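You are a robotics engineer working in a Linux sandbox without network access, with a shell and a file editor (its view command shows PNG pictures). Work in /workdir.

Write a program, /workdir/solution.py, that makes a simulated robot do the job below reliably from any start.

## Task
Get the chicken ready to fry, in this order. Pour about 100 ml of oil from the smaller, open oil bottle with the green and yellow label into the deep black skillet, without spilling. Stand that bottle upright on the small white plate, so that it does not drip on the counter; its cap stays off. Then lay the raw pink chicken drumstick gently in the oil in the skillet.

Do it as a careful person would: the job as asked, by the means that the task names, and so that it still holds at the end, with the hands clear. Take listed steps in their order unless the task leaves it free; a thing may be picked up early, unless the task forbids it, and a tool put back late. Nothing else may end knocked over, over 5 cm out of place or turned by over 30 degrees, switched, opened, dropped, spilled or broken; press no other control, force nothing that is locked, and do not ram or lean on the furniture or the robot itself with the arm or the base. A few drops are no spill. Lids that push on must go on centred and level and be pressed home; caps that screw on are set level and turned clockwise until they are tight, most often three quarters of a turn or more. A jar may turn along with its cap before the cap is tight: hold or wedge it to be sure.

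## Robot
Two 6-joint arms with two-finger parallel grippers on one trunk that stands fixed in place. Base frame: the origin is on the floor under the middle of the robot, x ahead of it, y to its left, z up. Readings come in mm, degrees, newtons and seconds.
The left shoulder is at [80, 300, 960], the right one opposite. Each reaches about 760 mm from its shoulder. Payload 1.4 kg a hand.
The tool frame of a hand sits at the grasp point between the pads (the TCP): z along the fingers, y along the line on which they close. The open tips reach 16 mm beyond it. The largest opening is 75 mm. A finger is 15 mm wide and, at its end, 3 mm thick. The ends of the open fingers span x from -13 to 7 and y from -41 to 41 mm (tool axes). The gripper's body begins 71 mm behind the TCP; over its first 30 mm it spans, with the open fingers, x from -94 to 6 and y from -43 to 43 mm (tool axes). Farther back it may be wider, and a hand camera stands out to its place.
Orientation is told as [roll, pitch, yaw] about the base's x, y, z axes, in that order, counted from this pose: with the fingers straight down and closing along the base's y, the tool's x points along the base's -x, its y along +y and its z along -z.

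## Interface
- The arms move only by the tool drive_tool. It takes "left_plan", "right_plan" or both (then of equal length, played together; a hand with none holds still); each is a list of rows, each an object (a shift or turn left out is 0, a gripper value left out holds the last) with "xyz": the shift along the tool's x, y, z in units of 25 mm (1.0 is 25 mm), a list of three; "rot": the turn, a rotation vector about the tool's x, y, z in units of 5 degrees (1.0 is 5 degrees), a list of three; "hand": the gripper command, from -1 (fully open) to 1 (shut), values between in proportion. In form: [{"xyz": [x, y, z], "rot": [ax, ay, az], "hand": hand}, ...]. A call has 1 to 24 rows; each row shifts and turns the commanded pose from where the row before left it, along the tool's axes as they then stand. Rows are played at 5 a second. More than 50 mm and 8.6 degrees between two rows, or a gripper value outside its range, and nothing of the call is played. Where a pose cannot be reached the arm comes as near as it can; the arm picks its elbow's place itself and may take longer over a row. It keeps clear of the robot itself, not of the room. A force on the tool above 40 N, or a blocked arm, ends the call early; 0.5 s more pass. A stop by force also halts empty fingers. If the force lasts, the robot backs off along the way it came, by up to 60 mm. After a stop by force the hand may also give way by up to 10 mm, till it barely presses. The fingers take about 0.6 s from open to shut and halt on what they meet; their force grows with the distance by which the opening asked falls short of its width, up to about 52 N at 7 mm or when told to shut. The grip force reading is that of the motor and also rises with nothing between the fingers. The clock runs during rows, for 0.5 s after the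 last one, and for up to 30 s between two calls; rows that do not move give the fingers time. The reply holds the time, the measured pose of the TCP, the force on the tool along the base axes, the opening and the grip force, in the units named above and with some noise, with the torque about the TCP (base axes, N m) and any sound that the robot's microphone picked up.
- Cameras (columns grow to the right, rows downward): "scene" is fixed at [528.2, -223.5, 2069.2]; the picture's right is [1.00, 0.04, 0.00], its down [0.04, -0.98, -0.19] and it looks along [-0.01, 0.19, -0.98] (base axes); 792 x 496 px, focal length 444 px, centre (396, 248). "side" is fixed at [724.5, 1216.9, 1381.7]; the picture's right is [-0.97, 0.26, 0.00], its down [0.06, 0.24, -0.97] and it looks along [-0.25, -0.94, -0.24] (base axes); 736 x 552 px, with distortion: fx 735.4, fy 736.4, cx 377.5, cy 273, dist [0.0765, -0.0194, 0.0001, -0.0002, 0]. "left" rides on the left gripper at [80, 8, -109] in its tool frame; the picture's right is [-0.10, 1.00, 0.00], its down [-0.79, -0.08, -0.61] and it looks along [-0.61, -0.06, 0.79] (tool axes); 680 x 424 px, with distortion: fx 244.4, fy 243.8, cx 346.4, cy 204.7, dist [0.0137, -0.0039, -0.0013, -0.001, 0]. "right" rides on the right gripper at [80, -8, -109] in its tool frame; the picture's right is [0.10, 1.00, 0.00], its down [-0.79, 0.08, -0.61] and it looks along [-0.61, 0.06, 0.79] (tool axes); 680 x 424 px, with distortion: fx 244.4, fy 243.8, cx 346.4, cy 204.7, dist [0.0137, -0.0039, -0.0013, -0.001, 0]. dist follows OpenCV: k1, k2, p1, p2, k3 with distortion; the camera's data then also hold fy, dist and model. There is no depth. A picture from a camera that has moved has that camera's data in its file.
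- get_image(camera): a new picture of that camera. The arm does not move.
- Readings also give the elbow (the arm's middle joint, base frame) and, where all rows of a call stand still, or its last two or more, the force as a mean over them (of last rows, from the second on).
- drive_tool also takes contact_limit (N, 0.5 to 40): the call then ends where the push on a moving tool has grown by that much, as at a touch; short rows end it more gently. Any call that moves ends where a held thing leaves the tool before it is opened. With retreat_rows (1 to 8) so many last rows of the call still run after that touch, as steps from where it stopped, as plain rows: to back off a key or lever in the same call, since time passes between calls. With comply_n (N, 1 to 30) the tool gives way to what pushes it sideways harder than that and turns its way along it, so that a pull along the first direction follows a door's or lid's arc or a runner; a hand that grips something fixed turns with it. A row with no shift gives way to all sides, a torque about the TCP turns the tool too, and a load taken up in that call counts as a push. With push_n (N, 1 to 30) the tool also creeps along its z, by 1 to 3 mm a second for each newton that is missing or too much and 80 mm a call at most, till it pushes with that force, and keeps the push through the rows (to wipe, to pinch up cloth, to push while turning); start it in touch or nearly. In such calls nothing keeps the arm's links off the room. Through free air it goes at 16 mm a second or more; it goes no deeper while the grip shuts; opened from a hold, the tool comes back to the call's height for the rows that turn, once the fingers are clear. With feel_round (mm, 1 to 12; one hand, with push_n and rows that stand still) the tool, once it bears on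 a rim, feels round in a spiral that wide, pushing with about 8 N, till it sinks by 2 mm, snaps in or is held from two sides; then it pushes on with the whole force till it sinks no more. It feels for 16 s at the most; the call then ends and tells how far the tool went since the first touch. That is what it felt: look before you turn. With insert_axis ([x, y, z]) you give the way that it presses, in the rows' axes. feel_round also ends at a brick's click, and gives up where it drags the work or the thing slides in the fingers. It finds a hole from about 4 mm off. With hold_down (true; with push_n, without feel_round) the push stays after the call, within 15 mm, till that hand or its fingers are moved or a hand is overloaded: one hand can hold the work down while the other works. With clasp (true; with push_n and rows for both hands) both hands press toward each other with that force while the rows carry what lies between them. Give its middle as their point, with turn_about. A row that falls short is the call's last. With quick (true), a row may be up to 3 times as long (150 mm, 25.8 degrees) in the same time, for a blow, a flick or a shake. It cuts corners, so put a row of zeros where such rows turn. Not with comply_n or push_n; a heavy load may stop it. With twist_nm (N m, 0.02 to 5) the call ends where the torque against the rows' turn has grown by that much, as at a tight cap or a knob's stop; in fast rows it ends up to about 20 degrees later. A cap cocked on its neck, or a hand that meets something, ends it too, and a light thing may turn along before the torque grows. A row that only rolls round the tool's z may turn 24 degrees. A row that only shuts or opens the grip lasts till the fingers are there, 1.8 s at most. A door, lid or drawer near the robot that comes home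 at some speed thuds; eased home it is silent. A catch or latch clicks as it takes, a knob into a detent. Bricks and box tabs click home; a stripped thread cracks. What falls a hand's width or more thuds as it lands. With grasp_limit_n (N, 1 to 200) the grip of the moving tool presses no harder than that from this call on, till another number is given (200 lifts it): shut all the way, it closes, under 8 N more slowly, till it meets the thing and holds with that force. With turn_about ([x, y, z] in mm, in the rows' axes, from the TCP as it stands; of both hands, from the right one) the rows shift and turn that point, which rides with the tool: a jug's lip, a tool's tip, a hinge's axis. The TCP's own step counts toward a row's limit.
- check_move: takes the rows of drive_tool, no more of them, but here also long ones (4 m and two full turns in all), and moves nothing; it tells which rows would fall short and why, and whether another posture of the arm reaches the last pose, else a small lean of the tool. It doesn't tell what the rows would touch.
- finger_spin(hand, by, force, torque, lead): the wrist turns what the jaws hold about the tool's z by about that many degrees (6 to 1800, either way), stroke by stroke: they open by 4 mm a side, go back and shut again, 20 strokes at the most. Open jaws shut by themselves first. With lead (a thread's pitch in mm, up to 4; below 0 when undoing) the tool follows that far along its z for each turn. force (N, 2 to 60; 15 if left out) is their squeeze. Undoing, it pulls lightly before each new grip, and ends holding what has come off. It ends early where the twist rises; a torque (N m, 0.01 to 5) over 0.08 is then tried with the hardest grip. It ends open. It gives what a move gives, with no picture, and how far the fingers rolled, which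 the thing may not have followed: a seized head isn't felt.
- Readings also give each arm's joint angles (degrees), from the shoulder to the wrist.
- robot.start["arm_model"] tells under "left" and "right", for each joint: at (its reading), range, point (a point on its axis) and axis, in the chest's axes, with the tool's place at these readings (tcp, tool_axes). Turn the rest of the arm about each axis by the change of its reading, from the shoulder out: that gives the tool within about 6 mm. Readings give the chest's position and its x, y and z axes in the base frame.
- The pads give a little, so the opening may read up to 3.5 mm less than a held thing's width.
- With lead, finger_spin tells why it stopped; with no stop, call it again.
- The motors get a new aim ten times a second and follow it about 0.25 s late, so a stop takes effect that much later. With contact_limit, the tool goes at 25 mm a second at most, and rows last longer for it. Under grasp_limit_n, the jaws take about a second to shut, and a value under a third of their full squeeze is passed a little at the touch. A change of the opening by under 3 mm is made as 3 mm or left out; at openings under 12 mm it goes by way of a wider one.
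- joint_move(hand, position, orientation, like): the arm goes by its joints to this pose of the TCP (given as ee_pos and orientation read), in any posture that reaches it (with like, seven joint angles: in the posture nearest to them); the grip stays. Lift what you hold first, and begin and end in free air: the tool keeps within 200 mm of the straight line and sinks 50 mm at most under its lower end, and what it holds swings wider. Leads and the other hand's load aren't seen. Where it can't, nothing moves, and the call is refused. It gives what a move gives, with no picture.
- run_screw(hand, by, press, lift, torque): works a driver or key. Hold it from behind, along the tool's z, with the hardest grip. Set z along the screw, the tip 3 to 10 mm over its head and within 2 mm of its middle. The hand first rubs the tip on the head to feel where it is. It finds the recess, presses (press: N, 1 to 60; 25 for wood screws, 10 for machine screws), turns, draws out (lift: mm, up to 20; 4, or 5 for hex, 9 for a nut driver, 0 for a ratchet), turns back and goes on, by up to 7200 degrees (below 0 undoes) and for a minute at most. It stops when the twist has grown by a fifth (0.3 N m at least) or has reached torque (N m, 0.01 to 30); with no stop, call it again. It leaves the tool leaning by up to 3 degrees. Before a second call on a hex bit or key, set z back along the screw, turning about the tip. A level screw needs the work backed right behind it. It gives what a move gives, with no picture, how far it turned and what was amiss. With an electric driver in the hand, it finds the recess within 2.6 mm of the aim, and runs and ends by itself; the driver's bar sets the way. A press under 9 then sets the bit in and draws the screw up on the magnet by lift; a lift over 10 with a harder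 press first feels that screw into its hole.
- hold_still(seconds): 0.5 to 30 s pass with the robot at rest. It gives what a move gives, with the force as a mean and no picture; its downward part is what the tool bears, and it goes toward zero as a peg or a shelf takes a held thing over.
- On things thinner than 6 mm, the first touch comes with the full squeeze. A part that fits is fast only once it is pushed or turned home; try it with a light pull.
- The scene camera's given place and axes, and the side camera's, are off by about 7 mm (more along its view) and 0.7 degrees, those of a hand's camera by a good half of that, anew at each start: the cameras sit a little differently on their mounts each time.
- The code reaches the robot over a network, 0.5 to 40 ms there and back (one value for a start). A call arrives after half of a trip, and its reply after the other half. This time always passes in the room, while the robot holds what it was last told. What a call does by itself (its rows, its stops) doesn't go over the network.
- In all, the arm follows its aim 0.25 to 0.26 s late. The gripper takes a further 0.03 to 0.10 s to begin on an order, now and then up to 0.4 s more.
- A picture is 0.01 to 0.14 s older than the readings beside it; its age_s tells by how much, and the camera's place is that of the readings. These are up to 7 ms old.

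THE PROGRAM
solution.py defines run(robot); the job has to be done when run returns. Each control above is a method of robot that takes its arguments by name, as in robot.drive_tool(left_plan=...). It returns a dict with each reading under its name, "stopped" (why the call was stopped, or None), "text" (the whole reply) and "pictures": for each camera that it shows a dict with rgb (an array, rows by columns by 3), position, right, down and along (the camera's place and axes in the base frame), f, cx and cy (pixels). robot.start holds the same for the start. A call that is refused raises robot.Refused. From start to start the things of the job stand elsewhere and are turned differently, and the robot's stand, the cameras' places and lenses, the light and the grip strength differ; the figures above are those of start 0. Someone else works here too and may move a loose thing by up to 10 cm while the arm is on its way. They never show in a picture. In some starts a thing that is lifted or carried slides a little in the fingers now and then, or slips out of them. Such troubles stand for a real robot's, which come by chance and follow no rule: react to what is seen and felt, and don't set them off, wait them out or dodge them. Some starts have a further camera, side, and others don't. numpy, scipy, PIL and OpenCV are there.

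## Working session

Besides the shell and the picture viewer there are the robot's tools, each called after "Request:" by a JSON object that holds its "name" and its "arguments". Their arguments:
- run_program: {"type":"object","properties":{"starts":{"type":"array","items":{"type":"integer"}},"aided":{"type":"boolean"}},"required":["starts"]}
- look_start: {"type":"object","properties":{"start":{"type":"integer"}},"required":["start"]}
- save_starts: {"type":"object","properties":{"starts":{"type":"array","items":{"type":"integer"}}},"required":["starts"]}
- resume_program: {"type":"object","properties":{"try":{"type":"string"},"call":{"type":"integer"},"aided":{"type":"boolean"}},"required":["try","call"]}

Start 0 reads:
time: 0.0
left_ee_pos: [302.5, 301.2, 890.0]
left_orientation: [0.4, 0.6, -0.5]
left_contact_force: [-0.9, -1.0, 0.0]
left_moment: [-0.01, 0.0, -0.01]
left_grip_width: 75.0
left_grasp_force: 0.0
left_joint angles: [0.1, 7.4, 0.0, 117.8, 55.4, 90.4, -0.4]
left_elbow: [114.0, 300.1, 1221.8]
right_ee_pos: [306.4, -302.2, 884.3]
right_orientation: [-0.3, -0.2, 0.1]
right_contact_force: [-0.4, -0.7, 0.0]
right_moment: [-0.01, 0.01, 0.0]
right_grip_width: 75.0
right_grasp_force: 0.1
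right_joint angles: [-0.2, 7.9, 0.0, 118.3, 53.6, 90.3, -0.3]
right_elbow: [117.0, -300.1, 1221.1]
chest position: [0.1, 0.0, 960.0]
chest axes: [[1.0, 0.0, 0.0], [0.0, 1.0, 0.0], [0.0, 0.0, 1.0]]
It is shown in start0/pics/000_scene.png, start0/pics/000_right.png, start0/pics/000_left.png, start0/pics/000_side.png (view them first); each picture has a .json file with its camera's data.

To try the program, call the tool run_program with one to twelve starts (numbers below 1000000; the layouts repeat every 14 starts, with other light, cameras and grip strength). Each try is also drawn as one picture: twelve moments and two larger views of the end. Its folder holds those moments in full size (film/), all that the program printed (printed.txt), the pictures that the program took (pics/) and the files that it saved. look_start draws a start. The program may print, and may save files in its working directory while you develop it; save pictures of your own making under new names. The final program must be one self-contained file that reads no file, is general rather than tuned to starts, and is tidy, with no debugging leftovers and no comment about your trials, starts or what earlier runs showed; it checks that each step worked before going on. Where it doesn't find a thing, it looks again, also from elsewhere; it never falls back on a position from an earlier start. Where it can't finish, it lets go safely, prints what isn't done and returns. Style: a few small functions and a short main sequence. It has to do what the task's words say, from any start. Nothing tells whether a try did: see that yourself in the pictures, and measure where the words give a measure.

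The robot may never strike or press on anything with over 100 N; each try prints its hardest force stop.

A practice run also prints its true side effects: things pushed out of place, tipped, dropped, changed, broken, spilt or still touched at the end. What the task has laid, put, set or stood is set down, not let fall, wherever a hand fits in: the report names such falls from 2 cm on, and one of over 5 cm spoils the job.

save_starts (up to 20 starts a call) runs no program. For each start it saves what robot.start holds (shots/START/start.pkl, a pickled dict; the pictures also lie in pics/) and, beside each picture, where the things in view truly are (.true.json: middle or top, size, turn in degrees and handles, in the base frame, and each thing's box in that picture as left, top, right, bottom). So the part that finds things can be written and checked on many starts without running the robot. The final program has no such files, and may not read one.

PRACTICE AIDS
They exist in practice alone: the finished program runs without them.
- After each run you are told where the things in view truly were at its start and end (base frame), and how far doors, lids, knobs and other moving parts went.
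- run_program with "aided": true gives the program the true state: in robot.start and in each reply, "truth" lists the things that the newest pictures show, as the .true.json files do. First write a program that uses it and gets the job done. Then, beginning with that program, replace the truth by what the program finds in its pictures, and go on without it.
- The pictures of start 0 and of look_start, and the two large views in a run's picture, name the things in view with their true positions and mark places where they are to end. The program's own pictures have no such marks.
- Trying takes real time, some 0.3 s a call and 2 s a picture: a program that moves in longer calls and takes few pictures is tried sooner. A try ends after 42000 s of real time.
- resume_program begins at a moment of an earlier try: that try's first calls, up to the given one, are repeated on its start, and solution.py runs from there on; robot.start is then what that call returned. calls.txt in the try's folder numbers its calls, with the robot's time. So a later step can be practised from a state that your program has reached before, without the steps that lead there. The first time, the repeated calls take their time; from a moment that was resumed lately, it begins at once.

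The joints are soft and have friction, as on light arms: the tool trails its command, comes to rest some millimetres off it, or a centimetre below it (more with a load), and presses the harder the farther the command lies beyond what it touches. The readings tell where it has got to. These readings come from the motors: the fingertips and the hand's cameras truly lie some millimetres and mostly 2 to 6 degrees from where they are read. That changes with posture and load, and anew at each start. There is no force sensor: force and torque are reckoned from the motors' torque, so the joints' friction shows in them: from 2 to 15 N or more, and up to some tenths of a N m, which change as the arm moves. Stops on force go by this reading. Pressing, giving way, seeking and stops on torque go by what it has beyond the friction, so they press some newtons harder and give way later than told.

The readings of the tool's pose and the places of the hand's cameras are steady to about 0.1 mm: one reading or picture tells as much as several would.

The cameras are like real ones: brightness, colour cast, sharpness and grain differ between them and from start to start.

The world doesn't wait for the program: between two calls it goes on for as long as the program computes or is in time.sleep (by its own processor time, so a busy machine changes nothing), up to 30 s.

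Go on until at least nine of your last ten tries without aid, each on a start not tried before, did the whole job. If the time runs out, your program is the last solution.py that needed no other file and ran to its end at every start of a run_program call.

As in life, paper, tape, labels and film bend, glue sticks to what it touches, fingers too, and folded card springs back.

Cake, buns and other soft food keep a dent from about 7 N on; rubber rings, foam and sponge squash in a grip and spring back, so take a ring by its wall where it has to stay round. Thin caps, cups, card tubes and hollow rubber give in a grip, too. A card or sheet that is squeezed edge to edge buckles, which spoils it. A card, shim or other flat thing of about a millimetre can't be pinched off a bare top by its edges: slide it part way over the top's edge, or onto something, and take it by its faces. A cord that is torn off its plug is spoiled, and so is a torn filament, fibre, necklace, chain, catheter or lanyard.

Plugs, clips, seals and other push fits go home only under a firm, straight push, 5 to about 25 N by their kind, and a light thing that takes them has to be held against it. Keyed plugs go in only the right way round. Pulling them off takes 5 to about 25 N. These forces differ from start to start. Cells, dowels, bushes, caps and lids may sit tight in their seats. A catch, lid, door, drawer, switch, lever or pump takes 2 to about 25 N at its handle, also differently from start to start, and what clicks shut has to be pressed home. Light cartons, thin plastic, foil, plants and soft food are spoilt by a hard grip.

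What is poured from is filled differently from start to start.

```bash
cd /workdir; ls -laR . | head -60; for f in start0/pics/*.json; do echo $f; cat $f; echo; done; nproc; free -g; python3 -V; pip list 2>/dev/null
```

```text
.:
total 16
drwxr-xr-x  4 agent agent 4096 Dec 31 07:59 .
drwxr-xr-x 22 root  root  4096 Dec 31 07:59 ..
drwxr-xr-x  2 agent agent 4096 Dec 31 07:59 pics
drwxr-xr-x  3 agent agent 4096 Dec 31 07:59 start0

./pics:
total 8
drwxr-xr-x 2 agent agent 4096 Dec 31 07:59 .
drwxr-xr-x 4 agent agent 4096 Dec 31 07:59 ..

./start0:
total 12
drwxr-xr-x 3 agent agent 4096 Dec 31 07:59 .
drwxr-xr-x 4 agent agent 4096 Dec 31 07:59 ..
drwxr-xr-x 2 agent agent 4096 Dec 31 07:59 pics

./start0/pics:
total 2084
drwxr-xr-x 2 agent agent   4096 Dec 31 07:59 .
drwxr-xr-x 3 agent agent   4096 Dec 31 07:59 ..
-rw-r--r-- 1 agent agent    276 Jan  1  1970 000_left.json
-rw-r--r-- 1 agent agent 342381 Jan  1  1970 000_left.png
-rw-r--r-- 1 agent agent    276 Jan  1  1970 000_right.json
-rw-r--r-- 1 agent agent 342261 Jan  1  1970 000_right.png
-rw-r--r-- 1 agent agent    195 Jan  1  1970 000_scene.json
-rw-r--r-- 1 agent agent 727511 Jan  1  1970 000_scene.png
-rw-r--r-- 1 agent agent    276 Jan  1  1970 000_side.json
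-rw-r--r-- 1 agent agent 688826 Jan  1  1970 000_side.png
start0/pics/000_left.json
{"position": [223.4, 309.6, 1000.5], "right": [0.1063, 0.9943, 0.0061], "down": [0.7927, -0.0884, 0.6032], "along": [0.6003, -0.0593, -0.7975], "f": 244.4, "cx": 346.4, "cy": 204.7, "fy": 243.8, "dist": [0.0137, -0.0039, -0.0013, -0.001, 0], "model": "radial", "age_s": 0.097}
start0/pics/000_right.json
{"position": [225.9, -309.7, 993.2], "right": [-0.0979, 0.9952, -0.0061], "down": [0.7857, 0.0811, 0.6133], "along": [0.6108, 0.0552, -0.7898], "f": 244.4, "cx": 346.4, "cy": 204.7, "fy": 243.8, "dist": [0.0137, -0.0039, -0.0013, -0.001, 0], "model": "radial", "age_s": 0.092}
start0/pics/000_scene.json
{"position": [528.2, -223.5, 2069.2], "right": [0.9993, 0.0372, 0.0], "down": [0.0365, -0.9816, -0.1874], "along": [-0.007, 0.1873, -0.9823], "f": 444.1, "cx": 396.0, "cy": 248.0, "age_s": 0.098}
start0/pics/000_side.json
{"position": [724.5, 1216.9, 1381.7], "right": [-0.9669, 0.2552, 0.0], "down": [0.0624, 0.2366, -0.9696], "along": [-0.2474, -0.9375, -0.2447], "f": 735.4, "cx": 377.5, "cy": 273.0, "fy": 736.4, "dist": [0.0765, -0.0194, 0.0001, -0.0002, 0], "model": "radial", "age_s": 0.107}
2
               total        used        free      shared  buff/cache   available
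Mem:               3           0           3           0           0           3
Swap:              0           0           0
Python 3.13.15
```

View /workdir/start0/pics/000_scene.png

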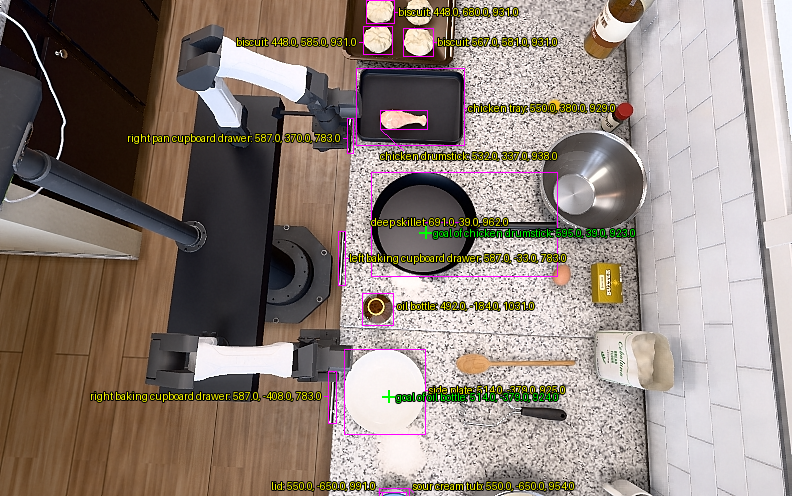

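View /workdir/start0/pics/000_side.png

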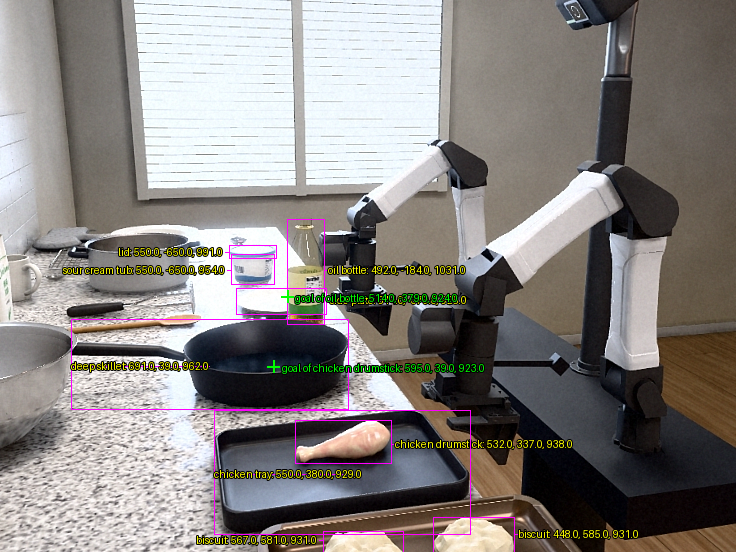

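View /workdir/start0/pics/000_left.png

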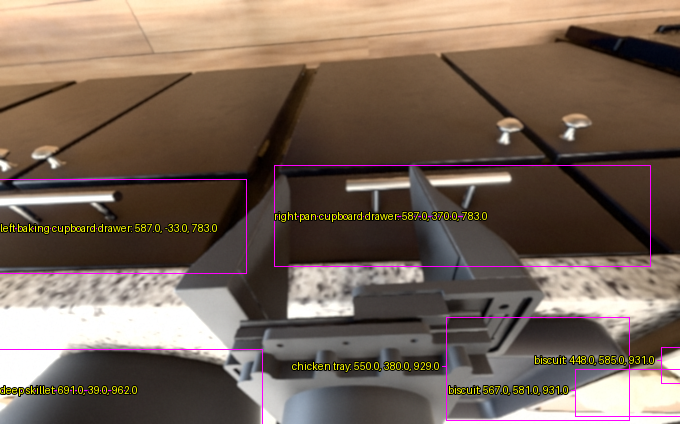

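View /workdir/start0/pics/000_right.png

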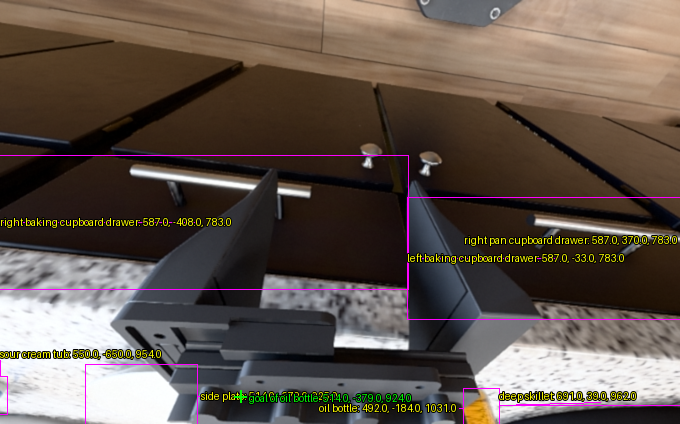

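Request:
{"name": "save_starts", "arguments": {"starts": [0,1,2,3,4,5,6,7,8,9,10,11,12,13,14,15,16,17,18,19]}}

```text
shots/0: start.pkl, pics/000_scene.true.json, pics/000_right.true.json, pics/000_left.true.json, pics/000_side.true.json
shots/1: start.pkl, pics/000_scene.true.json, pics/000_right.true.json, pics/000_left.true.json, pics/000_side.true.json
shots/2: start.pkl, pics/000_scene.true.json, pics/000_right.true.json, pics/000_left.true.json, pics/000_side.true.json
shots/3: start.pkl, pics/000_scene.true.json, pics/000_right.true.json, pics/000_left.true.json, pics/000_side.true.json
shots/4: start.pkl, pics/000_scene.true.json, pics/000_right.true.json, pics/000_left.true.json, pics/000_side.true.json
shots/5: start.pkl, pics/000_scene.true.json, pics/000_right.true.json, pics/000_left.true.json, pics/000_side.true.json
shots/6: start.pkl, pics/000_scene.true.json, pics/000_right.true.json, pics/000_left.true.json, pics/000_side.true.json
shots/7: start.pkl, pics/000_scene.true.json, pics/000_right.true.json, pics/000_left.true.json, pics/000_side.true.json
shots/8: start.pkl, pics/000_scene.true.json, pics/000_right.true.json, pics/000_left.true.json, pics/000_side.true.json
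shots/9: start.pkl, pics/000_scene.true.json, pics/000_right.true.json, pics/000_left.true.json, pics/000_side.true.json
shots/10: start.pkl, pics/000_scene.true.json, pics/000_right.true.json, pics/000_left.true.json, pics/000_side.true.json
shots/11: start.pkl, pics/000_scene.true.json, pics/000_right.true.json, pics/000_left.true.json, pics/000_side.true.json
shots/12: start.pkl, pics/000_scene.true.json, pics/000_right.true.json, pics/000_left.true.json, pics/000_side.true.json
shots/13: start.pkl, pics/000_scene.true.json, pics/000_right.true.json, pics/000_left.true.json, pics/000_side.true.json
shots/14: start.pkl, pics/000_scene.true.json, pics/000_right.true.json, pics/000_left.true.json, pics/000_side.true.json
shots/15: start.pkl, pics/000_scene.true.json, pics/000_right.true.json, pics/000_left.true.json, pics/000_side.true.json
shots/16: start.pkl, pics/000_scene.true.json, pics/000_right.true.json, pics/000_left.true.json, pics/000_side.true.json
shots/17: start.pkl, pics/000_scene.true.json, pics/000_right.true.json, pics/000_left.true.json, pics/000_side.true.json
shots/18: start.pkl, pics/000_scene.true.json, pics/000_right.true.json, pics/000_left.true.json, pics/000_side.true.json
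shots/19: start.pkl, pics/000_scene.true.json, pics/000_right.true.json, pics/000_left.true.json, pics/000_side.true.json
```

```bash
cd /workdir; ls shots/0 shots/0/pics; cat shots/0/pics/000_scene.true.json; echo; python3 -c "
import pickle
d=pickle.load(open('shots/0/start.pkl','rb'))
for k,v in d.items():
    if k=='pictures':
        for c,p in v.items(): print(c,{a:(b if a!='rgb' else b.shape) for a,b in p.items()})
    else: print(k,repr(v))
import numpy,scipy,cv2,PIL
print(numpy.__version__,scipy.__version__,cv2.__version__,PIL.__version__)
"; python3 -c "import matplotlib"; which gcc g++
```

```text
shots/0:
pics
start.pkl

shots/0/pics:
000_left.json
000_left.png
000_left.true.json
000_right.json
000_right.png
000_right.true.json
000_scene.json
000_scene.png
000_scene.true.json
000_side.json
000_side.png
000_side.true.json
{"time_s": 0.0, "things": [{"name": "oil bottle", "centre": [492.0, -184.0, 1031.0], "size": [70.0, 70.0, 233.0], "yaw": -31.0, "tilt": 0, "foot_top_z": [915.0, 1148.0], "box": [362, 293, 393, 325]}, {"name": "deep skillet", "centre": [691.0, 39.0, 962.0], "size": [461.0, 270.0, 94.0], "yaw": 0.0, "tilt": 0, "foot_top_z": [915.0, 1009.0], "handles": [[848.0, 39.0, 991.0]], "box": [371, 172, 557, 276]}, {"name": "side plate", "centre": [514.0, -379.0, 925.0], "size": [200.0, 197.0, 20.0], "yaw": 104.0, "tilt": 0, "foot_top_z": [915.0, 935.0], "box": [344, 349, 425, 434]}, {"name": "chicken drumstick", "centre": [532.0, 337.0, 938.0], "size": [128.0, 53.0, 38.0], "yaw": 0.0, "tilt": 0, "foot_top_z": [919.0, 957.0], "box": [380, 110, 427, 129]}, {"name": "chicken tray", "centre": [550.0, 380.0, 929.0], "size": [210.0, 290.0, 28.0], "yaw": 90.0, "tilt": 0, "foot_top_z": [915.0, 943.0], "box": [356, 68, 464, 145]}, {"name": "right pan cupboard drawer",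 "centre": [587.0, 370.0, 783.0], "handles": [[369.0, 370.0, 799.0]], "moves": "slides", "axis": [-1.0, 0.0, 0.0], "now": 0.0, "shut_open": [0.0, 360.0], "box": [347, 118, 353, 153]}, {"name": "right baking cupboard drawer", "centre": [587.0, -408.0, 783.0], "handles": [[369.0, -408.0, 799.0]], "moves": "slides", "axis": [-1.0, 0.0, 0.0], "now": 0.0, "shut_open": [0.0, 360.0], "box": [328, 371, 336, 423]}, {"name": "biscuit", "centre": [448.0, 585.0, 931.0], "corners": [[475.0, 618.0, 927.0], [414.0, 604.0, 933.0], [417.0, 556.0, 933.0], [487.0, 570.0, 927.0]], "top_z": 948.0, "box": [363, 26, 392, 54]}, {"name": "biscuit", "centre": [567.0, 581.0, 931.0], "corners": [[538.0, 617.0, 928.0], [534.0, 554.0, 927.0], [589.0, 544.0, 931.0], [593.0, 612.0, 927.0]], "top_z": 949.0, "box": [403, 28, 433, 56]}, {"name": "left baking cupboard drawer", "centre": [587.0, -33.0, 783.0], "handles": [[369.0, -33.0, 799.0]], "moves": "slides", "axis": [-1.0, 0.0, 0.0], "now": 0.0, "shut_open": [0.0, 360.0], "box": [338, 231, 345, 285]}, {"name": "biscuit", "centre": [448.0, 680.0, 931.0], "corners": [[429.0, 715.0, 926.0], [418.0, 651.0, 929.0], [479.0, 648.0, 931.0], [483.0, 703.0, 929.0]], "top_z": 950.0, "box": [366, 0, 394, 23]}, {"name": "sour cream tub", "centre": [550.0, -650.0, 954.0], "size": [112.0, 112.0, 77.0], "yaw": 0.0, "tilt": 0, "foot_top_z": [915.0, 992.0], "box": [379, 488, 409, 496]}, {"name": "lid", "centre": [550.0, -650.0, 991.0], "size": [120.0, 120.0, 10.0], "yaw": 0.0, "tilt": 0, "foot_top_z": [986.0, 996.0], "box": [382, 492, 406, 496]}]}
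stopped None
text 'time: 0.0\nleft_ee_pos: [302.5, 301.2, 890.0]\nleft_orientation: [0.4, 0.6, -0.5]\nleft_contact_force: [-0.9, -1.0, 0.0]\nleft_moment: [-0.01, 0.0, -0.01]\nleft_grip_width: 75.0\nleft_grasp_force: 0.0\nleft_joint angles: [0.1, 7.4, 0.0, 117.8, 55.4, 90.4, -0.4]\nleft_elbow: [114.0, 300.1, 1221.8]\nright_ee_pos: [306.4, -302.2, 884.3]\nright_orientation: [-0.3, -0.2, 0.1]\nright_contact_force: [-0.4, -0.7, 0.0]\nright_moment: [-0.01, 0.01, 0.0]\nright_grip_width: 75.0\nright_grasp_force: 0.1\nright_joint angles: [-0.2, 7.9, 0.0, 118.3, 53.6, 90.3, -0.3]\nright_elbow: [117.0, -300.1, 1221.1]\nchest position: [0.1, 0.0, 960.0]\nchest axes: [[1.0, 0.0, 0.0], [0.0, 1.0, 0.0], [0.0, 0.0, 1.0]]'
time 0.0
left_ee_pos [302.5, 301.2, 890.0]
left_orientation [0.4, 0.6, -0.5]
left_contact_force [-0.9, -1.0, 0.0]
left_moment [-0.01, 0.0, -0.01]
left_grip_width 75.0
left_grasp_force 0.0
left_joint angles [0.1, 7.4, 0.0, 117.8, 55.4, 90.4, -0.4]
left_elbow [114.0, 300.1, 1221.8]
right_ee_pos [306.4, -302.2, 884.3]
right_orientation [-0.3, -0.2, 0.1]
right_contact_force [-0.4, -0.7, 0.0]
right_moment [-0.01, 0.01, 0.0]
right_grip_width 75.0
right_grasp_force 0.1
right_joint angles [-0.2, 7.9, 0.0, 118.3, 53.6, 90.3, -0.3]
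right_elbow [117.0, -300.1, 1221.1]
chest position [0.1, 0.0, 960.0]
chest axes [[1.0, 0.0, 0.0], [0.0, 1.0, 0.0], [0.0, 0.0, 1.0]]
scene {'position': array([ 528.2, -223.5, 2069.2]), 'right': array([0.9993, 0.0372, 0.    ]), 'down': array([ 0.0365, -0.9816, -0.1874]), 'along': array([-0.007 ,  0.1873, -0.9823]), 'f': 444.1, 'cx': 396.0, 'cy': 248.0, 'age_s': 0.098, 'rgb': (496, 792, 3)}
right {'position': array([ 225.9, -309.7,  993.2]), 'right': array([-0.0979,  0.9952, -0.0061]), 'down': array([0.7857, 0.0811, 0.6133]), 'along': array([ 0.6108,  0.0552, -0.7898]), 'f': 244.4, 'cx': 346.4, 'cy': 204.7, 'fy': 243.8, 'dist': array([ 0.0137, -0.0039, -0.0013, -0.001 ,  0.    ]), 'model': 'radial', 'age_s': 0.092, 'rgb': (424, 680, 3)}
left {'position': array([ 223.4,  309.6, 1000.5]), 'right': array([0.1063, 0.9943, 0.0061]), 'down': array([ 0.7927, -0.0884,  0.6032]), 'along': array([ 0.6003, -0.0593, -0.7975]), 'f': 244.4, 'cx': 346.4, 'cy': 204.7, 'fy': 243.8, 'dist': array([ 0.0137, -0.0039, -0.0013, -0.001 ,  0.    ]), 'model': 'radial', 'age_s': 0.097, 'rgb': (424, 680, 3)}
side {'position': array([ 724.5, 1216.9, 1381.7]), 'right': array([-0.9669,  0.2552,  0.    ]), 'down': array([ 0.0624,  0.2366, -0.9696]), 'along': array([-0.2474, -0.9375, -0.2447]), 'f': 735.4, 'cx': 377.5, 'cy': 273.0, 'fy': 736.4, 'dist': array([ 0.0765, -0.0194,  0.0001, -0.0002,  0.    ]), 'model': 'radial', 'age_s': 0.107, 'rgb': (552, 736, 3)}
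arm_model {'left': {'at': [0.09, 7.39, 0.0, 117.79, 55.4, 90.42, -0.36], 'range': [[-148.0, 173.0], [-88.0, 118.0], [0.0, 0.0], [2.0, 175.0], [-88.0, 88.0], [2.0, 178.0], [-118.0, 118.0]], 'point': [[60.0, 300.0, -40.9], [80.0, 299.9, 0.0], [80.0, 299.9, 0.0], [113.9, 299.9, 261.8], [348.8, 299.5, 169.7], [387.5, 299.5, 95.3], [347.7, 299.8, 60.4]], 'axis': [[0.0, 0.0, -1.0], [0.0016, 1.0, 0.0], [0.0, 0.0, 0.0], [0.0016, 1.0, 0.0], [0.0016, 1.0, 0.0], [1.0, -0.0016, -0.0101], [0.0101, -0.0073, 0.9999]], 'slides': [False, False, False, False, False, False, False], 'tcp': [302.4, 301.1, -70.1], 'tool_axes': [[-0.9999, 0.0079, 0.0101], [0.0079, 0.9999, 0.0072], [-0.0101, 0.0073, -0.9999]]}, 'right': {'at': [-0.21, 7.95, 0.0, 118.33, 53.57, 90.34, -0.27], 'range': [[-148.0, 173.0], [-88.0, 118.0], [0.0, 0.0], [2.0, 175.0], [-88.0, 88.0], [2.0, 178.0], [-118.0, 118.0]], 'point': [[60.0, -300.0, -40.9], [80.0, -300.0, 0.0], [80.0, -300.0, 0.0], [116.5, -300.2, 261.5], [349.5, -301.0, 164.9], [389.2, -301.2, 91.0], [349.8, -301.3, 55.6]], 'axis': [[0.0, 0.0, 1.0], [0.0036, 1.0, 0.0], [0.0, 0.0, 0.0], [0.0036, 1.0, 0.0], [0.0036, 1.0, 0.0], [-1.0, 0.0036, -0.0027], [0.0027, -0.006, -1.0]], 'slides': [False, False, False, False, False, False, False], 'tcp': [306.2, -302.1, -75.6], 'tool_axes': [[-1.0, -0.0011, -0.0027], [-0.0011, 1.0, -0.006], [0.0027, -0.006, -1.0]]}}
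2.3.5 1.16.1 4.12.0 12.3.0Traceback (most recent call last):
  File "<string>", line 1, in <module>
    import matplotlib
ModuleNotFoundError: No module named 'matplotlib'
which: no gcc in (/usr/local/sbin:/usr/local/bin:/usr/sbin:/usr/bin:/sbin:/bin)
which: no g++ in (/usr/local/sbin:/usr/local/bin:/usr/sbin:/usr/bin:/sbin:/bin)
```

```bash
cd /workdir; mkdir -p dev; cat > dev/summ.py <<'E'
import pickle,json,sys,glob,numpy as np,cv2
ims=[];sd=[]
for s in range(20):
    d=pickle.load(open(f'shots/{s}/start.pkl','rb'))
    T={}
    for f in glob.glob(f'shots/{s}/pics/*.true.json'):
        for t in json.load(open(f))['things']: T[t['name']]=t
    print(s,[ (c,p['position'].tolist(),p['rgb'].shape[:2],p['f'],'dist' in p) for c,p in d['pictures'].items() if c in('scene','side')], d['left_ee_pos'],d['right_ee_pos'],d['chest position'])
    for n in ['oil bottle','deep skillet','side plate','chicken drumstick','chicken tray']:
        t=T.get(n); print('    ',n,t and (t['centre'],t['size'],t['yaw'],t['foot_top_z'],t.get('handles')))
    print('    ',[(n,T[n]['centre']) for n in T if n not in ['oil bottle','deep skillet','side plate','chicken drumstick','chicken tray','lid','biscuit']])
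    ims.append(d['pictures']['scene']['rgb']); sd.append(d['pictures']['side']['rgb'])
for k in range(0,20,4):
    a=[cv2.resize(i,(792,496)) for i in ims[k:k+4]]
    cv2.imwrite(f'dev/sc{k}.png',np.vstack([np.hstack(a[:2]),np.hstack(a[2:])])[...,::-1])
a=[cv2.resize(i,(400,300)) for i in sd]
cv2.imwrite('dev/sides.png',np.vstack([np.hstack(a[i:i+5]) for i in range(0,20,5)])[...,::-1])
E
python3 dev/summ.py
```

```text
0 [('scene', [528.2, -223.5, 2069.2], (496, 792), 444.1, False), ('side', [724.5, 1216.9, 1381.7], (552, 736), 735.4, True)] [302.5, 301.2, 890.0] [306.4, -302.2, 884.3] [0.1, 0.0, 960.0]
     oil bottle ([492.0, -184.0, 1031.0], [70.0, 70.0, 233.0], -31.0, [915.0, 1148.0], None)
     deep skillet ([691.0, 39.0, 962.0], [461.0, 270.0, 94.0], 0.0, [915.0, 1009.0], [[848.0, 39.0, 991.0]])
     side plate ([514.0, -379.0, 925.0], [200.0, 197.0, 20.0], 104.0, [915.0, 935.0], None)
     chicken drumstick ([532.0, 337.0, 938.0], [128.0, 53.0, 38.0], 0.0, [919.0, 957.0], None)
     chicken tray ([550.0, 380.0, 929.0], [210.0, 290.0, 28.0], 90.0, [915.0, 943.0], None)
     [('right pan cupboard drawer', [587.0, 370.0, 783.0]), ('right baking cupboard drawer', [587.0, -408.0, 783.0]), ('left baking cupboard drawer', [587.0, -33.0, 783.0]), ('sour cream tub', [550.0, -650.0, 954.0])]
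1 [('scene', [471.4, -117.7, 2106.6], (496, 792), 452.1, False), ('side', [828.9, -968.5, 1482.5], (552, 736), 680.3, True)] [310.3, 297.9, 1032.6] [237.4, -460.6, 1033.4] [-0.1, 0.2, 960.1]
     oil bottle ([525.0, -205.0, 1031.0], [70.0, 70.0, 233.0], -9.0, [915.0, 1148.0], None)
     deep skillet ([641.0, -11.0, 962.0], [461.0, 270.0, 94.0], 0.0, [915.0, 1009.0], [[798.0, -11.0, 991.0]])
     side plate ([482.0, -403.0, 925.0], [200.0, 197.0, 20.0], -167.0, [915.0, 935.0], None)
     chicken drumstick ([482.0, 287.0, 938.0], [128.0, 53.0, 38.0], 0.0, [919.0, 957.0], None)
     chicken tray ([500.0, 330.0, 929.0], [210.0, 290.0, 28.0], 90.0, [915.0, 943.0], None)
     [('right pan cupboard drawer', [537.0, 320.0, 783.0]), ('sour cream tub', [500.0, -700.0, 954.0]), ('right baking cupboard drawer', [537.0, -458.0, 783.0]), ('baking sheet', [462.0, 678.0, 926.0])]
2 [('scene', [525.2, -207.2, 2055.9], (496, 792), 476.7, False), ('side', [345.0, 806.1, 1357.2], (552, 736), 638.0, True)] [302.7, 299.5, 888.3] [308.2, -299.5, 884.7] [0.1, -0.0, 959.9]
     oil bottle ([565.0, -179.0, 1031.0], [70.0, 70.0, 233.0], 0.0, [915.0, 1148.0], None)
     deep skillet ([570.0, 61.0, 962.0], [461.0, 270.0, 94.0], -176.0, [915.0, 1009.0], [[413.0, 49.0, 991.0]])
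     side plate ([535.0, -362.0, 925.0], [200.0, 197.0, 20.0], -153.0, [915.0, 935.0], None)
     chicken drumstick ([532.0, 287.0, 938.0], [128.0, 53.0, 38.0], 0.0, [919.0, 957.0], None)
     chicken tray ([550.0, 330.0, 929.0], [210.0, 290.0, 28.0], 90.0, [915.0, 943.0], None)
     [('right pan cupboard drawer', [587.0, 320.0, 783.0]), ('right baking cupboard drawer', [587.0, -458.0, 783.0]), ('left baking cupboard drawer', [587.0, -83.0, 783.0]), ('baking sheet', [512.0, 678.0, 926.0])]
3 [('scene', [280.0, -304.1, 2018.3], (496, 792), 499.3, False), ('side', [928.0, -933.4, 1298.1], (552, 736), 606.9, True)] [306.1, 298.3, 1031.9] [238.2, -461.3, 1034.0] [0.1, 0.1, 959.9]
     oil bottle ([515.0, -179.0, 1031.0], [70.0, 70.0, 233.0], 0.0, [915.0, 1148.0], None)
     deep skillet ([641.0, -11.0, 962.0], [461.0, 270.0, 94.0], 0.0, [915.0, 1009.0], [[798.0, -11.0, 991.0]])
     side plate ([519.0, -363.0, 925.0], [200.0, 197.0, 20.0], 89.0, [915.0, 935.0], None)
     chicken drumstick ([482.0, 287.0, 938.0], [128.0, 53.0, 38.0], 0.0, [919.0, 957.0], None)
     chicken tray ([500.0, 330.0, 929.0], [210.0, 290.0, 28.0], 90.0, [915.0, 943.0], None)
     [('right pan cupboard drawer', [537.0, 320.0, 783.0]), ('sour cream tub', [500.0, -700.0, 954.0]), ('right baking cupboard drawer', [537.0, -458.0, 783.0]), ('baking sheet', [462.0, 678.0, 926.0])]
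4 [('scene', [663.9, -393.8, 2043.7], (496, 792), 481.5, False), ('side', [266.9, 808.4, 1386.7], (552, 736), 615.1, True)] [305.5, 300.5, 885.1] [306.4, -302.6, 884.5] [-0.0, -0.1, 959.9]
     oil bottle ([672.0, -153.0, 1031.0], [70.0, 70.0, 233.0], -18.0, [915.0, 1148.0], None)
     deep skillet ([691.0, 39.0, 962.0], [461.0, 270.0, 94.0], 0.0, [915.0, 1009.0], [[848.0, 39.0, 991.0]])
     side plate ([530.0, -381.0, 925.0], [200.0, 197.0, 20.0], 142.0, [915.0, 935.0], None)
     chicken drumstick ([532.0, 337.0, 938.0], [128.0, 53.0, 38.0], 0.0, [919.0, 957.0], None)
     chicken tray ([550.0, 380.0, 929.0], [210.0, 290.0, 28.0], 90.0, [915.0, 943.0], None)
     [('right pan cupboard drawer', [587.0, 370.0, 783.0]), ('right baking cupboard drawer', [587.0, -408.0, 783.0]), ('left baking cupboard drawer', [587.0, -33.0, 783.0]), ('sour cream tub', [550.0, -650.0, 954.0])]
5 [('scene', [488.5, -34.5, 2037.2], (496, 792), 525.7, False), ('side', [997.6, -816.5, 1260.4], (552, 736), 636.2, True)] [303.4, 302.4, 892.2] [308.7, -301.9, 885.3] [0.1, -0.1, 959.8]
     oil bottle ([565.0, -79.0, 1031.0], [70.0, 70.0, 233.0], 0.0, [915.0, 1148.0], None)
     deep skillet ([691.0, 89.0, 962.0], [461.0, 270.0, 94.0], 0.0, [915.0, 1009.0], [[848.0, 89.0, 991.0]])
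     side plate ([536.0, -260.0, 925.0], [200.0, 197.0, 20.0], 112.0, [915.0, 935.0], None)
     chicken drumstick ([532.0, 387.0, 938.0], [128.0, 53.0, 38.0], 0.0, [919.0, 957.0], None)
     chicken tray ([550.0, 430.0, 929.0], [210.0, 290.0, 28.0], 90.0, [915.0, 943.0], None)
     [('right baking cupboard drawer', [587.0, -358.0, 783.0]), ('right pan cupboard drawer', [587.0, 420.0, 783.0]), ('sour cream tub', [550.0, -600.0, 954.0]), ('left baking cupboard drawer', [587.0, 17.0, 783.0])]
6 [('scene', [532.5, -232.7, 2020.4], (496, 792), 469.2, False), ('side', [687.1, 884.8, 1328.1], (552, 736), 660.2, True)] [318.0, 302.5, 889.9] [307.2, -297.8, 884.5] [-0.2, 0.0, 960.0]
     oil bottle ([565.0, -129.0, 1031.0], [70.0, 70.0, 233.0], 0.0, [915.0, 1148.0], None)
     deep skillet ([691.0, 39.0, 962.0], [461.0, 270.0, 94.0], 0.0, [915.0, 1009.0], [[848.0, 39.0, 991.0]])
     side plate ([571.0, -303.0, 925.0], [200.0, 197.0, 20.0], -89.0, [915.0, 935.0], None)
     chicken drumstick ([535.0, 338.0, 938.0], [128.0, 53.0, 38.0], 0.0, [919.0, 957.0], None)
     chicken tray ([554.0, 381.0, 929.0], [210.0, 290.0, 28.0], 90.0, [915.0, 943.0], None)
     [('right pan cupboard drawer', [587.0, 370.0, 783.0]), ('right baking cupboard drawer', [587.0, -408.0, 783.0]), ('left baking cupboard drawer', [587.0, -33.0, 783.0]), ('sour cream tub', [550.0, -650.0, 954.0])]
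7 [('scene', [532.1, -230.5, 2065.3], (496, 792), 441.8, False), ('side', [855.7, 814.7, 1388.7], (552, 736), 577.8, True)] [304.9, 300.4, 886.9] [305.6, -299.3, 884.6] [0.2, 0.1, 960.0]
     oil bottle ([474.0, -198.0, 1031.0], [70.0, 70.0, 233.0], 84.0, [915.0, 1148.0], None)
     deep skillet ([691.0, 39.0, 962.0], [461.0, 270.0, 94.0], 0.0, [915.0, 1009.0], [[848.0, 39.0, 991.0]])
     side plate ([530.0, -391.0, 925.0], [200.0, 197.0, 20.0], -6.0, [915.0, 935.0], None)
     chicken drumstick ([532.0, 337.0, 938.0], [128.0, 53.0, 38.0], 0.0, [919.0, 957.0], None)
     chicken tray ([550.0, 380.0, 929.0], [210.0, 290.0, 28.0], 90.0, [915.0, 943.0], None)
     [('right pan cupboard drawer', [587.0, 370.0, 783.0]), ('right baking cupboard drawer', [587.0, -408.0, 783.0]), ('left baking cupboard drawer', [587.0, -33.0, 783.0]), ('sour cream tub', [550.0, -650.0, 954.0])]
8 [('scene', [608.1, -309.5, 2043.6], (496, 792), 460.2, False), ('side', [941.9, -857.4, 1492.8], (552, 736), 634.9, True)] [305.3, 298.2, 884.8] [306.5, -302.4, 884.2] [-0.2, -0.0, 959.8]
     oil bottle ([565.0, -79.0, 1031.0], [70.0, 70.0, 233.0], 0.0, [915.0, 1148.0], None)
     deep skillet ([691.0, 89.0, 962.0], [461.0, 270.0, 94.0], 0.0, [915.0, 1009.0], [[848.0, 89.0, 991.0]])
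     side plate ([532.0, -345.0, 925.0], [200.0, 197.0, 20.0], 28.0, [915.0, 935.0], None)
     chicken drumstick ([532.0, 387.0, 938.0], [128.0, 53.0, 38.0], 0.0, [919.0, 957.0], None)
     chicken tray ([550.0, 430.0, 929.0], [210.0, 290.0, 28.0], 90.0, [915.0, 943.0], None)
     [('right baking cupboard drawer', [587.0, -358.0, 783.0]), ('right pan cupboard drawer', [587.0, 420.0, 783.0]), ('sour cream tub', [550.0, -600.0, 954.0]), ('left baking cupboard drawer', [587.0, 17.0, 783.0])]
9 [('scene', [442.5, -67.6, 2088.7], (496, 792), 392.2, False), ('side', [702.6, -923.3, 1494.1], (552, 736), 631.4, True)] [305.7, 300.2, 1033.5] [238.8, -462.5, 1034.4] [0.1, 0.0, 960.0]
     oil bottle ([515.0, -129.0, 1031.0], [70.0, 70.0, 233.0], 0.0, [915.0, 1148.0], None)
     deep skillet ([641.0, 39.0, 962.0], [461.0, 270.0, 94.0], 0.0, [915.0, 1009.0], [[798.0, 39.0, 991.0]])
     side plate ([479.0, -322.0, 925.0], [200.0, 197.0, 20.0], -66.0, [915.0, 935.0], None)
     chicken drumstick ([482.0, 337.0, 938.0], [128.0, 53.0, 38.0], 0.0, [919.0, 957.0], None)
     chicken tray ([500.0, 380.0, 929.0], [210.0, 290.0, 28.0], 90.0, [915.0, 943.0], None)
     [('sour cream tub', [500.0, -650.0, 954.0]), ('right pan cupboard drawer', [537.0, 370.0, 783.0]), ('right baking cupboard drawer', [537.0, -408.0, 783.0])]
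10 [('scene', [471.4, -250.8, 2018.4], (496, 792), 438.0, False), ('side', [885.3, 750.2, 1469.5], (552, 736), 592.8, True)] [306.4, 297.4, 884.4] [298.4, -246.7, 884.4] [0.2, -0.1, 960.2]
     oil bottle ([437.0, -154.0, 1031.0], [70.0, 70.0, 233.0], 78.0, [915.0, 1148.0], None)
     deep skillet ([691.0, 39.0, 962.0], [461.0, 270.0, 94.0], 0.0, [915.0, 1009.0], [[848.0, 39.0, 991.0]])
     side plate ([495.0, -352.0, 925.0], [200.0, 197.0, 20.0], -2.0, [915.0, 935.0], None)
     chicken drumstick ([532.0, 337.0, 938.0], [128.0, 53.0, 38.0], 0.0, [919.0, 957.0], None)
     chicken tray ([550.0, 380.0, 929.0], [210.0, 290.0, 28.0], 90.0, [915.0, 943.0], None)
     [('right pan cupboard drawer', [587.0, 370.0, 783.0]), ('right baking cupboard drawer', [587.0, -408.0, 783.0]), ('left baking cupboard drawer', [587.0, -33.0, 783.0])]
11 [('scene', [18.1, 205.5, 2100.4], (496, 792), 562.6, False), ('side', [1344.8, -182.2, 1461.2], (552, 736), 573.0, True)] [238.1, 461.3, 1034.5] [396.7, -299.8, 884.5] [0.0, -0.1, 960.1]
     oil bottle ([561.0, 309.0, 1031.0], [70.0, 70.0, 233.0], 45.0, [915.0, 1148.0], None)
     deep skillet ([531.0, 516.0, 962.0], [461.0, 270.0, 94.0], 45.0, [915.0, 1009.0], [[642.0, 627.0, 991.0]])
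     side plate ([705.0, 144.0, 925.0], [200.0, 197.0, 20.0], -116.0, [915.0, 935.0], None)
     chicken drumstick ([209.0, 614.0, 938.0], [128.0, 53.0, 38.0], 45.0, [919.0, 957.0], None)
     chicken tray ([191.0, 658.0, 929.0], [210.0, 290.0, 28.0], 135.0, [915.0, 943.0], None)
     [('right pan cupboard drawer', [224.0, 677.0, 783.0]), ('left baking cupboard drawer', [509.0, 392.0, 783.0])]
12 [('scene', [453.0, -703.9, 2196.9], (496, 792), 641.5, False), ('side', [-20.5, -1355.4, 1553.6], (552, 736), 723.9, True)] [305.9, 302.4, 1033.1] [158.0, -551.2, 1032.3] [-0.1, 0.2, 959.9]
     oil bottle ([309.0, -561.0, 1031.0], [70.0, 70.0, 233.0], -45.0, [915.0, 1148.0], None)
     deep skillet ([516.0, -531.0, 962.0], [461.0, 270.0, 94.0], -45.0, [915.0, 1009.0], [[627.0, -642.0, 991.0]])
     side plate ([128.0, -650.0, 925.0], [200.0, 197.0, 20.0], 103.0, [915.0, 935.0], None)
     chicken drumstick ([614.0, -209.0, 938.0], [128.0, 53.0, 38.0], -45.0, [919.0, 957.0], None)
     chicken tray None
     [('left baking cupboard drawer', [392.0, -509.0, 783.0]), ('wooden spoon', [382.0, -877.0, 923.0]), ('potato masher', [297.0, -948.0, 945.0])]
13 [('scene', [783.3, -335.5, 2047.2], (496, 792), 553.6, False), ('side', [757.9, 873.2, 1387.9], (552, 736), 656.6, True)] [305.7, 300.1, 884.5] [304.2, -302.0, 884.4] [-0.1, 0.0, 960.0]
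     oil bottle ([704.0, -155.0, 1031.0], [70.0, 70.0, 233.0], 8.0, [915.0, 1148.0], None)
     deep skillet ([741.0, 39.0, 962.0], [461.0, 270.0, 94.0], 0.0, [915.0, 1009.0], [[898.0, 39.0, 991.0]])
     side plate ([580.0, -352.0, 925.0], [200.0, 197.0, 20.0], 140.0, [915.0, 935.0], None)
     chicken drumstick ([582.0, 337.0, 938.0], [128.0, 53.0, 38.0], 0.0, [919.0, 957.0], None)
     chicken tray ([600.0, 380.0, 929.0], [210.0, 290.0, 28.0], 90.0, [915.0, 943.0], None)
     [('right pan cupboard drawer', [637.0, 370.0, 783.0]), ('right baking cupboard drawer', [637.0, -408.0, 783.0]), ('left baking cupboard drawer', [637.0, -33.0, 783.0])]
14 [('scene', [403.7, -151.5, 2062.9], (496, 792), 435.9, False), ('side', [344.3, -933.7, 1482.3], (552, 736), 539.6, True)] [302.0, 299.4, 884.5] [305.9, -299.2, 884.0] [-0.1, -0.1, 960.0]
     oil bottle ([492.0, -184.0, 1031.0], [70.0, 70.0, 233.0], -31.0, [915.0, 1148.0], None)
     deep skillet ([691.0, 39.0, 962.0], [461.0, 270.0, 94.0], 0.0, [915.0, 1009.0], [[848.0, 39.0, 991.0]])
     side plate ([514.0, -379.0, 925.0], [200.0, 197.0, 20.0], 104.0, [915.0, 935.0], None)
     chicken drumstick ([532.0, 337.0, 938.0], [128.0, 53.0, 38.0], 0.0, [919.0, 957.0], None)
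     chicken tray ([550.0, 380.0, 929.0], [210.0, 290.0, 28.0], 90.0, [915.0, 943.0], None)
     [('right pan cupboard drawer', [587.0, 370.0, 783.0]), ('right baking cupboard drawer', [587.0, -408.0, 783.0]), ('left baking cupboard drawer', [587.0, -33.0, 783.0]), ('sour cream tub', [550.0, -650.0, 954.0])]
15 [('scene', [496.8, -195.6, 2103.8], (496, 792), 481.6, False), ('side', [689.6, -1030.6, 1396.6], (552, 736), 657.8, True)] [310.3, 300.3, 1032.7] [237.4, -460.6, 1033.3] [-0.0, 0.1, 960.0]
     oil bottle ([525.0, -205.0, 1031.0], [70.0, 70.0, 233.0], -9.0, [915.0, 1148.0], None)
     deep skillet ([641.0, -11.0, 962.0], [461.0, 270.0, 94.0], 0.0, [915.0, 1009.0], [[798.0, -11.0, 991.0]])
     side plate ([482.0, -403.0, 925.0], [200.0, 197.0, 20.0], -167.0, [915.0, 935.0], None)
     chicken drumstick ([482.0, 287.0, 938.0], [128.0, 53.0, 38.0], 0.0, [919.0, 957.0], None)
     chicken tray ([500.0, 330.0, 929.0], [210.0, 290.0, 28.0], 90.0, [915.0, 943.0], None)
     [('right pan cupboard drawer', [537.0, 320.0, 783.0]), ('sour cream tub', [500.0, -700.0, 954.0]), ('right baking cupboard drawer', [537.0, -458.0, 783.0]), ('baking sheet', [462.0, 678.0, 926.0])]
16 [('scene', [522.6, -189.5, 2060.0], (496, 792), 476.8, False), ('side', [920.9, 770.3, 1258.3], (552, 736), 694.2, True)] [302.8, 302.0, 888.4] [308.4, -299.4, 884.9] [-0.1, -0.0, 960.0]
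     oil bottle ([565.0, -179.0, 1031.0], [70.0, 70.0, 233.0], 0.0, [915.0, 1148.0], None)
     deep skillet ([570.0, 61.0, 962.0], [461.0, 270.0, 94.0], -176.0, [915.0, 1009.0], [[413.0, 49.0, 991.0]])
     side plate ([535.0, -362.0, 925.0], [200.0, 197.0, 20.0], -153.0, [915.0, 935.0], None)
     chicken drumstick ([532.0, 287.0, 938.0], [128.0, 53.0, 38.0], 0.0, [919.0, 957.0], None)
     chicken tray ([550.0, 330.0, 929.0], [210.0, 290.0, 28.0], 90.0, [915.0, 943.0], None)
     [('right pan cupboard drawer', [587.0, 320.0, 783.0]), ('right baking cupboard drawer', [587.0, -458.0, 783.0]), ('left baking cupboard drawer', [587.0, -83.0, 783.0]), ('baking sheet', [512.0, 678.0, 926.0])]
17 [('scene', [441.2, -139.5, 2077.5], (496, 792), 492.9, False), ('side', [897.8, -904.0, 1447.5], (552, 736), 707.1, True)] [306.2, 300.2, 1032.2] [237.5, -462.8, 1034.0] [0.0, -0.1, 960.0]
     oil bottle ([515.0, -179.0, 1031.0], [70.0, 70.0, 233.0], 0.0, [915.0, 1148.0], None)
     deep skillet ([641.0, -11.0, 962.0], [461.0, 270.0, 94.0], 0.0, [915.0, 1009.0], [[798.0, -11.0, 991.0]])
     side plate ([519.0, -363.0, 925.0], [200.0, 197.0, 20.0], 89.0, [915.0, 935.0], None)
     chicken drumstick ([482.0, 287.0, 938.0], [128.0, 53.0, 38.0], 0.0, [919.0, 957.0], None)
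     chicken tray ([500.0, 330.0, 929.0], [210.0, 290.0, 28.0], 90.0, [915.0, 943.0], None)
     [('right pan cupboard drawer', [537.0, 320.0, 783.0]), ('sour cream tub', [500.0, -700.0, 954.0]), ('right baking cupboard drawer', [537.0, -458.0, 783.0]), ('baking sheet', [462.0, 678.0, 926.0])]
18 [('scene', [706.6, -377.3, 2045.1], (496, 792), 510.9, False), ('side', [369.2, 821.0, 1443.9], (552, 736), 598.4, True)] [304.7, 300.0, 884.5] [306.4, -302.6, 884.5] [0.2, 0.1, 959.9]
     oil bottle ([672.0, -153.0, 1031.0], [70.0, 70.0, 233.0], -18.0, [915.0, 1148.0], None)
     deep skillet ([691.0, 39.0, 962.0], [461.0, 270.0, 94.0], 0.0, [915.0, 1009.0], [[848.0, 39.0, 991.0]])
     side plate ([530.0, -381.0, 925.0], [200.0, 197.0, 20.0], 142.0, [915.0, 935.0], None)
     chicken drumstick ([532.0, 337.0, 938.0], [128.0, 53.0, 38.0], 0.0, [919.0, 957.0], None)
     chicken tray ([550.0, 380.0, 929.0], [210.0, 290.0, 28.0], 90.0, [915.0, 943.0], None)
     [('right pan cupboard drawer', [587.0, 370.0, 783.0]), ('right baking cupboard drawer', [587.0, -408.0, 783.0]), ('left baking cupboard drawer', [587.0, -33.0, 783.0]), ('sour cream tub', [550.0, -650.0, 954.0])]
19 [('scene', [729.6, -260.9, 1993.6], (496, 792), 565.0, False), ('side', [875.3, -799.3, 1477.1], (552, 736), 644.6, True)] [302.7, 302.5, 888.0] [308.4, -299.5, 884.4] [-0.0, -0.1, 959.8]
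     oil bottle ([565.0, -79.0, 1031.0], [70.0, 70.0, 233.0], 0.0, [915.0, 1148.0], None)
     deep skillet ([691.0, 89.0, 962.0], [461.0, 270.0, 94.0], 0.0, [915.0, 1009.0], [[848.0, 89.0, 991.0]])
     side plate ([536.0, -260.0, 925.0], [200.0, 197.0, 20.0], 112.0, [915.0, 935.0], None)
     chicken drumstick ([532.0, 387.0, 938.0], [128.0, 53.0, 38.0], 0.0, [919.0, 957.0], None)
     chicken tray ([550.0, 430.0, 929.0], [210.0, 290.0, 28.0], 90.0, [915.0, 943.0], None)
     [('right baking cupboard drawer', [587.0, -358.0, 783.0]), ('right pan cupboard drawer', [587.0, 420.0, 783.0]), ('sour cream tub', [550.0, -600.0, 954.0]), ('left baking cupboard drawer', [587.0, 17.0, 783.0])]
```

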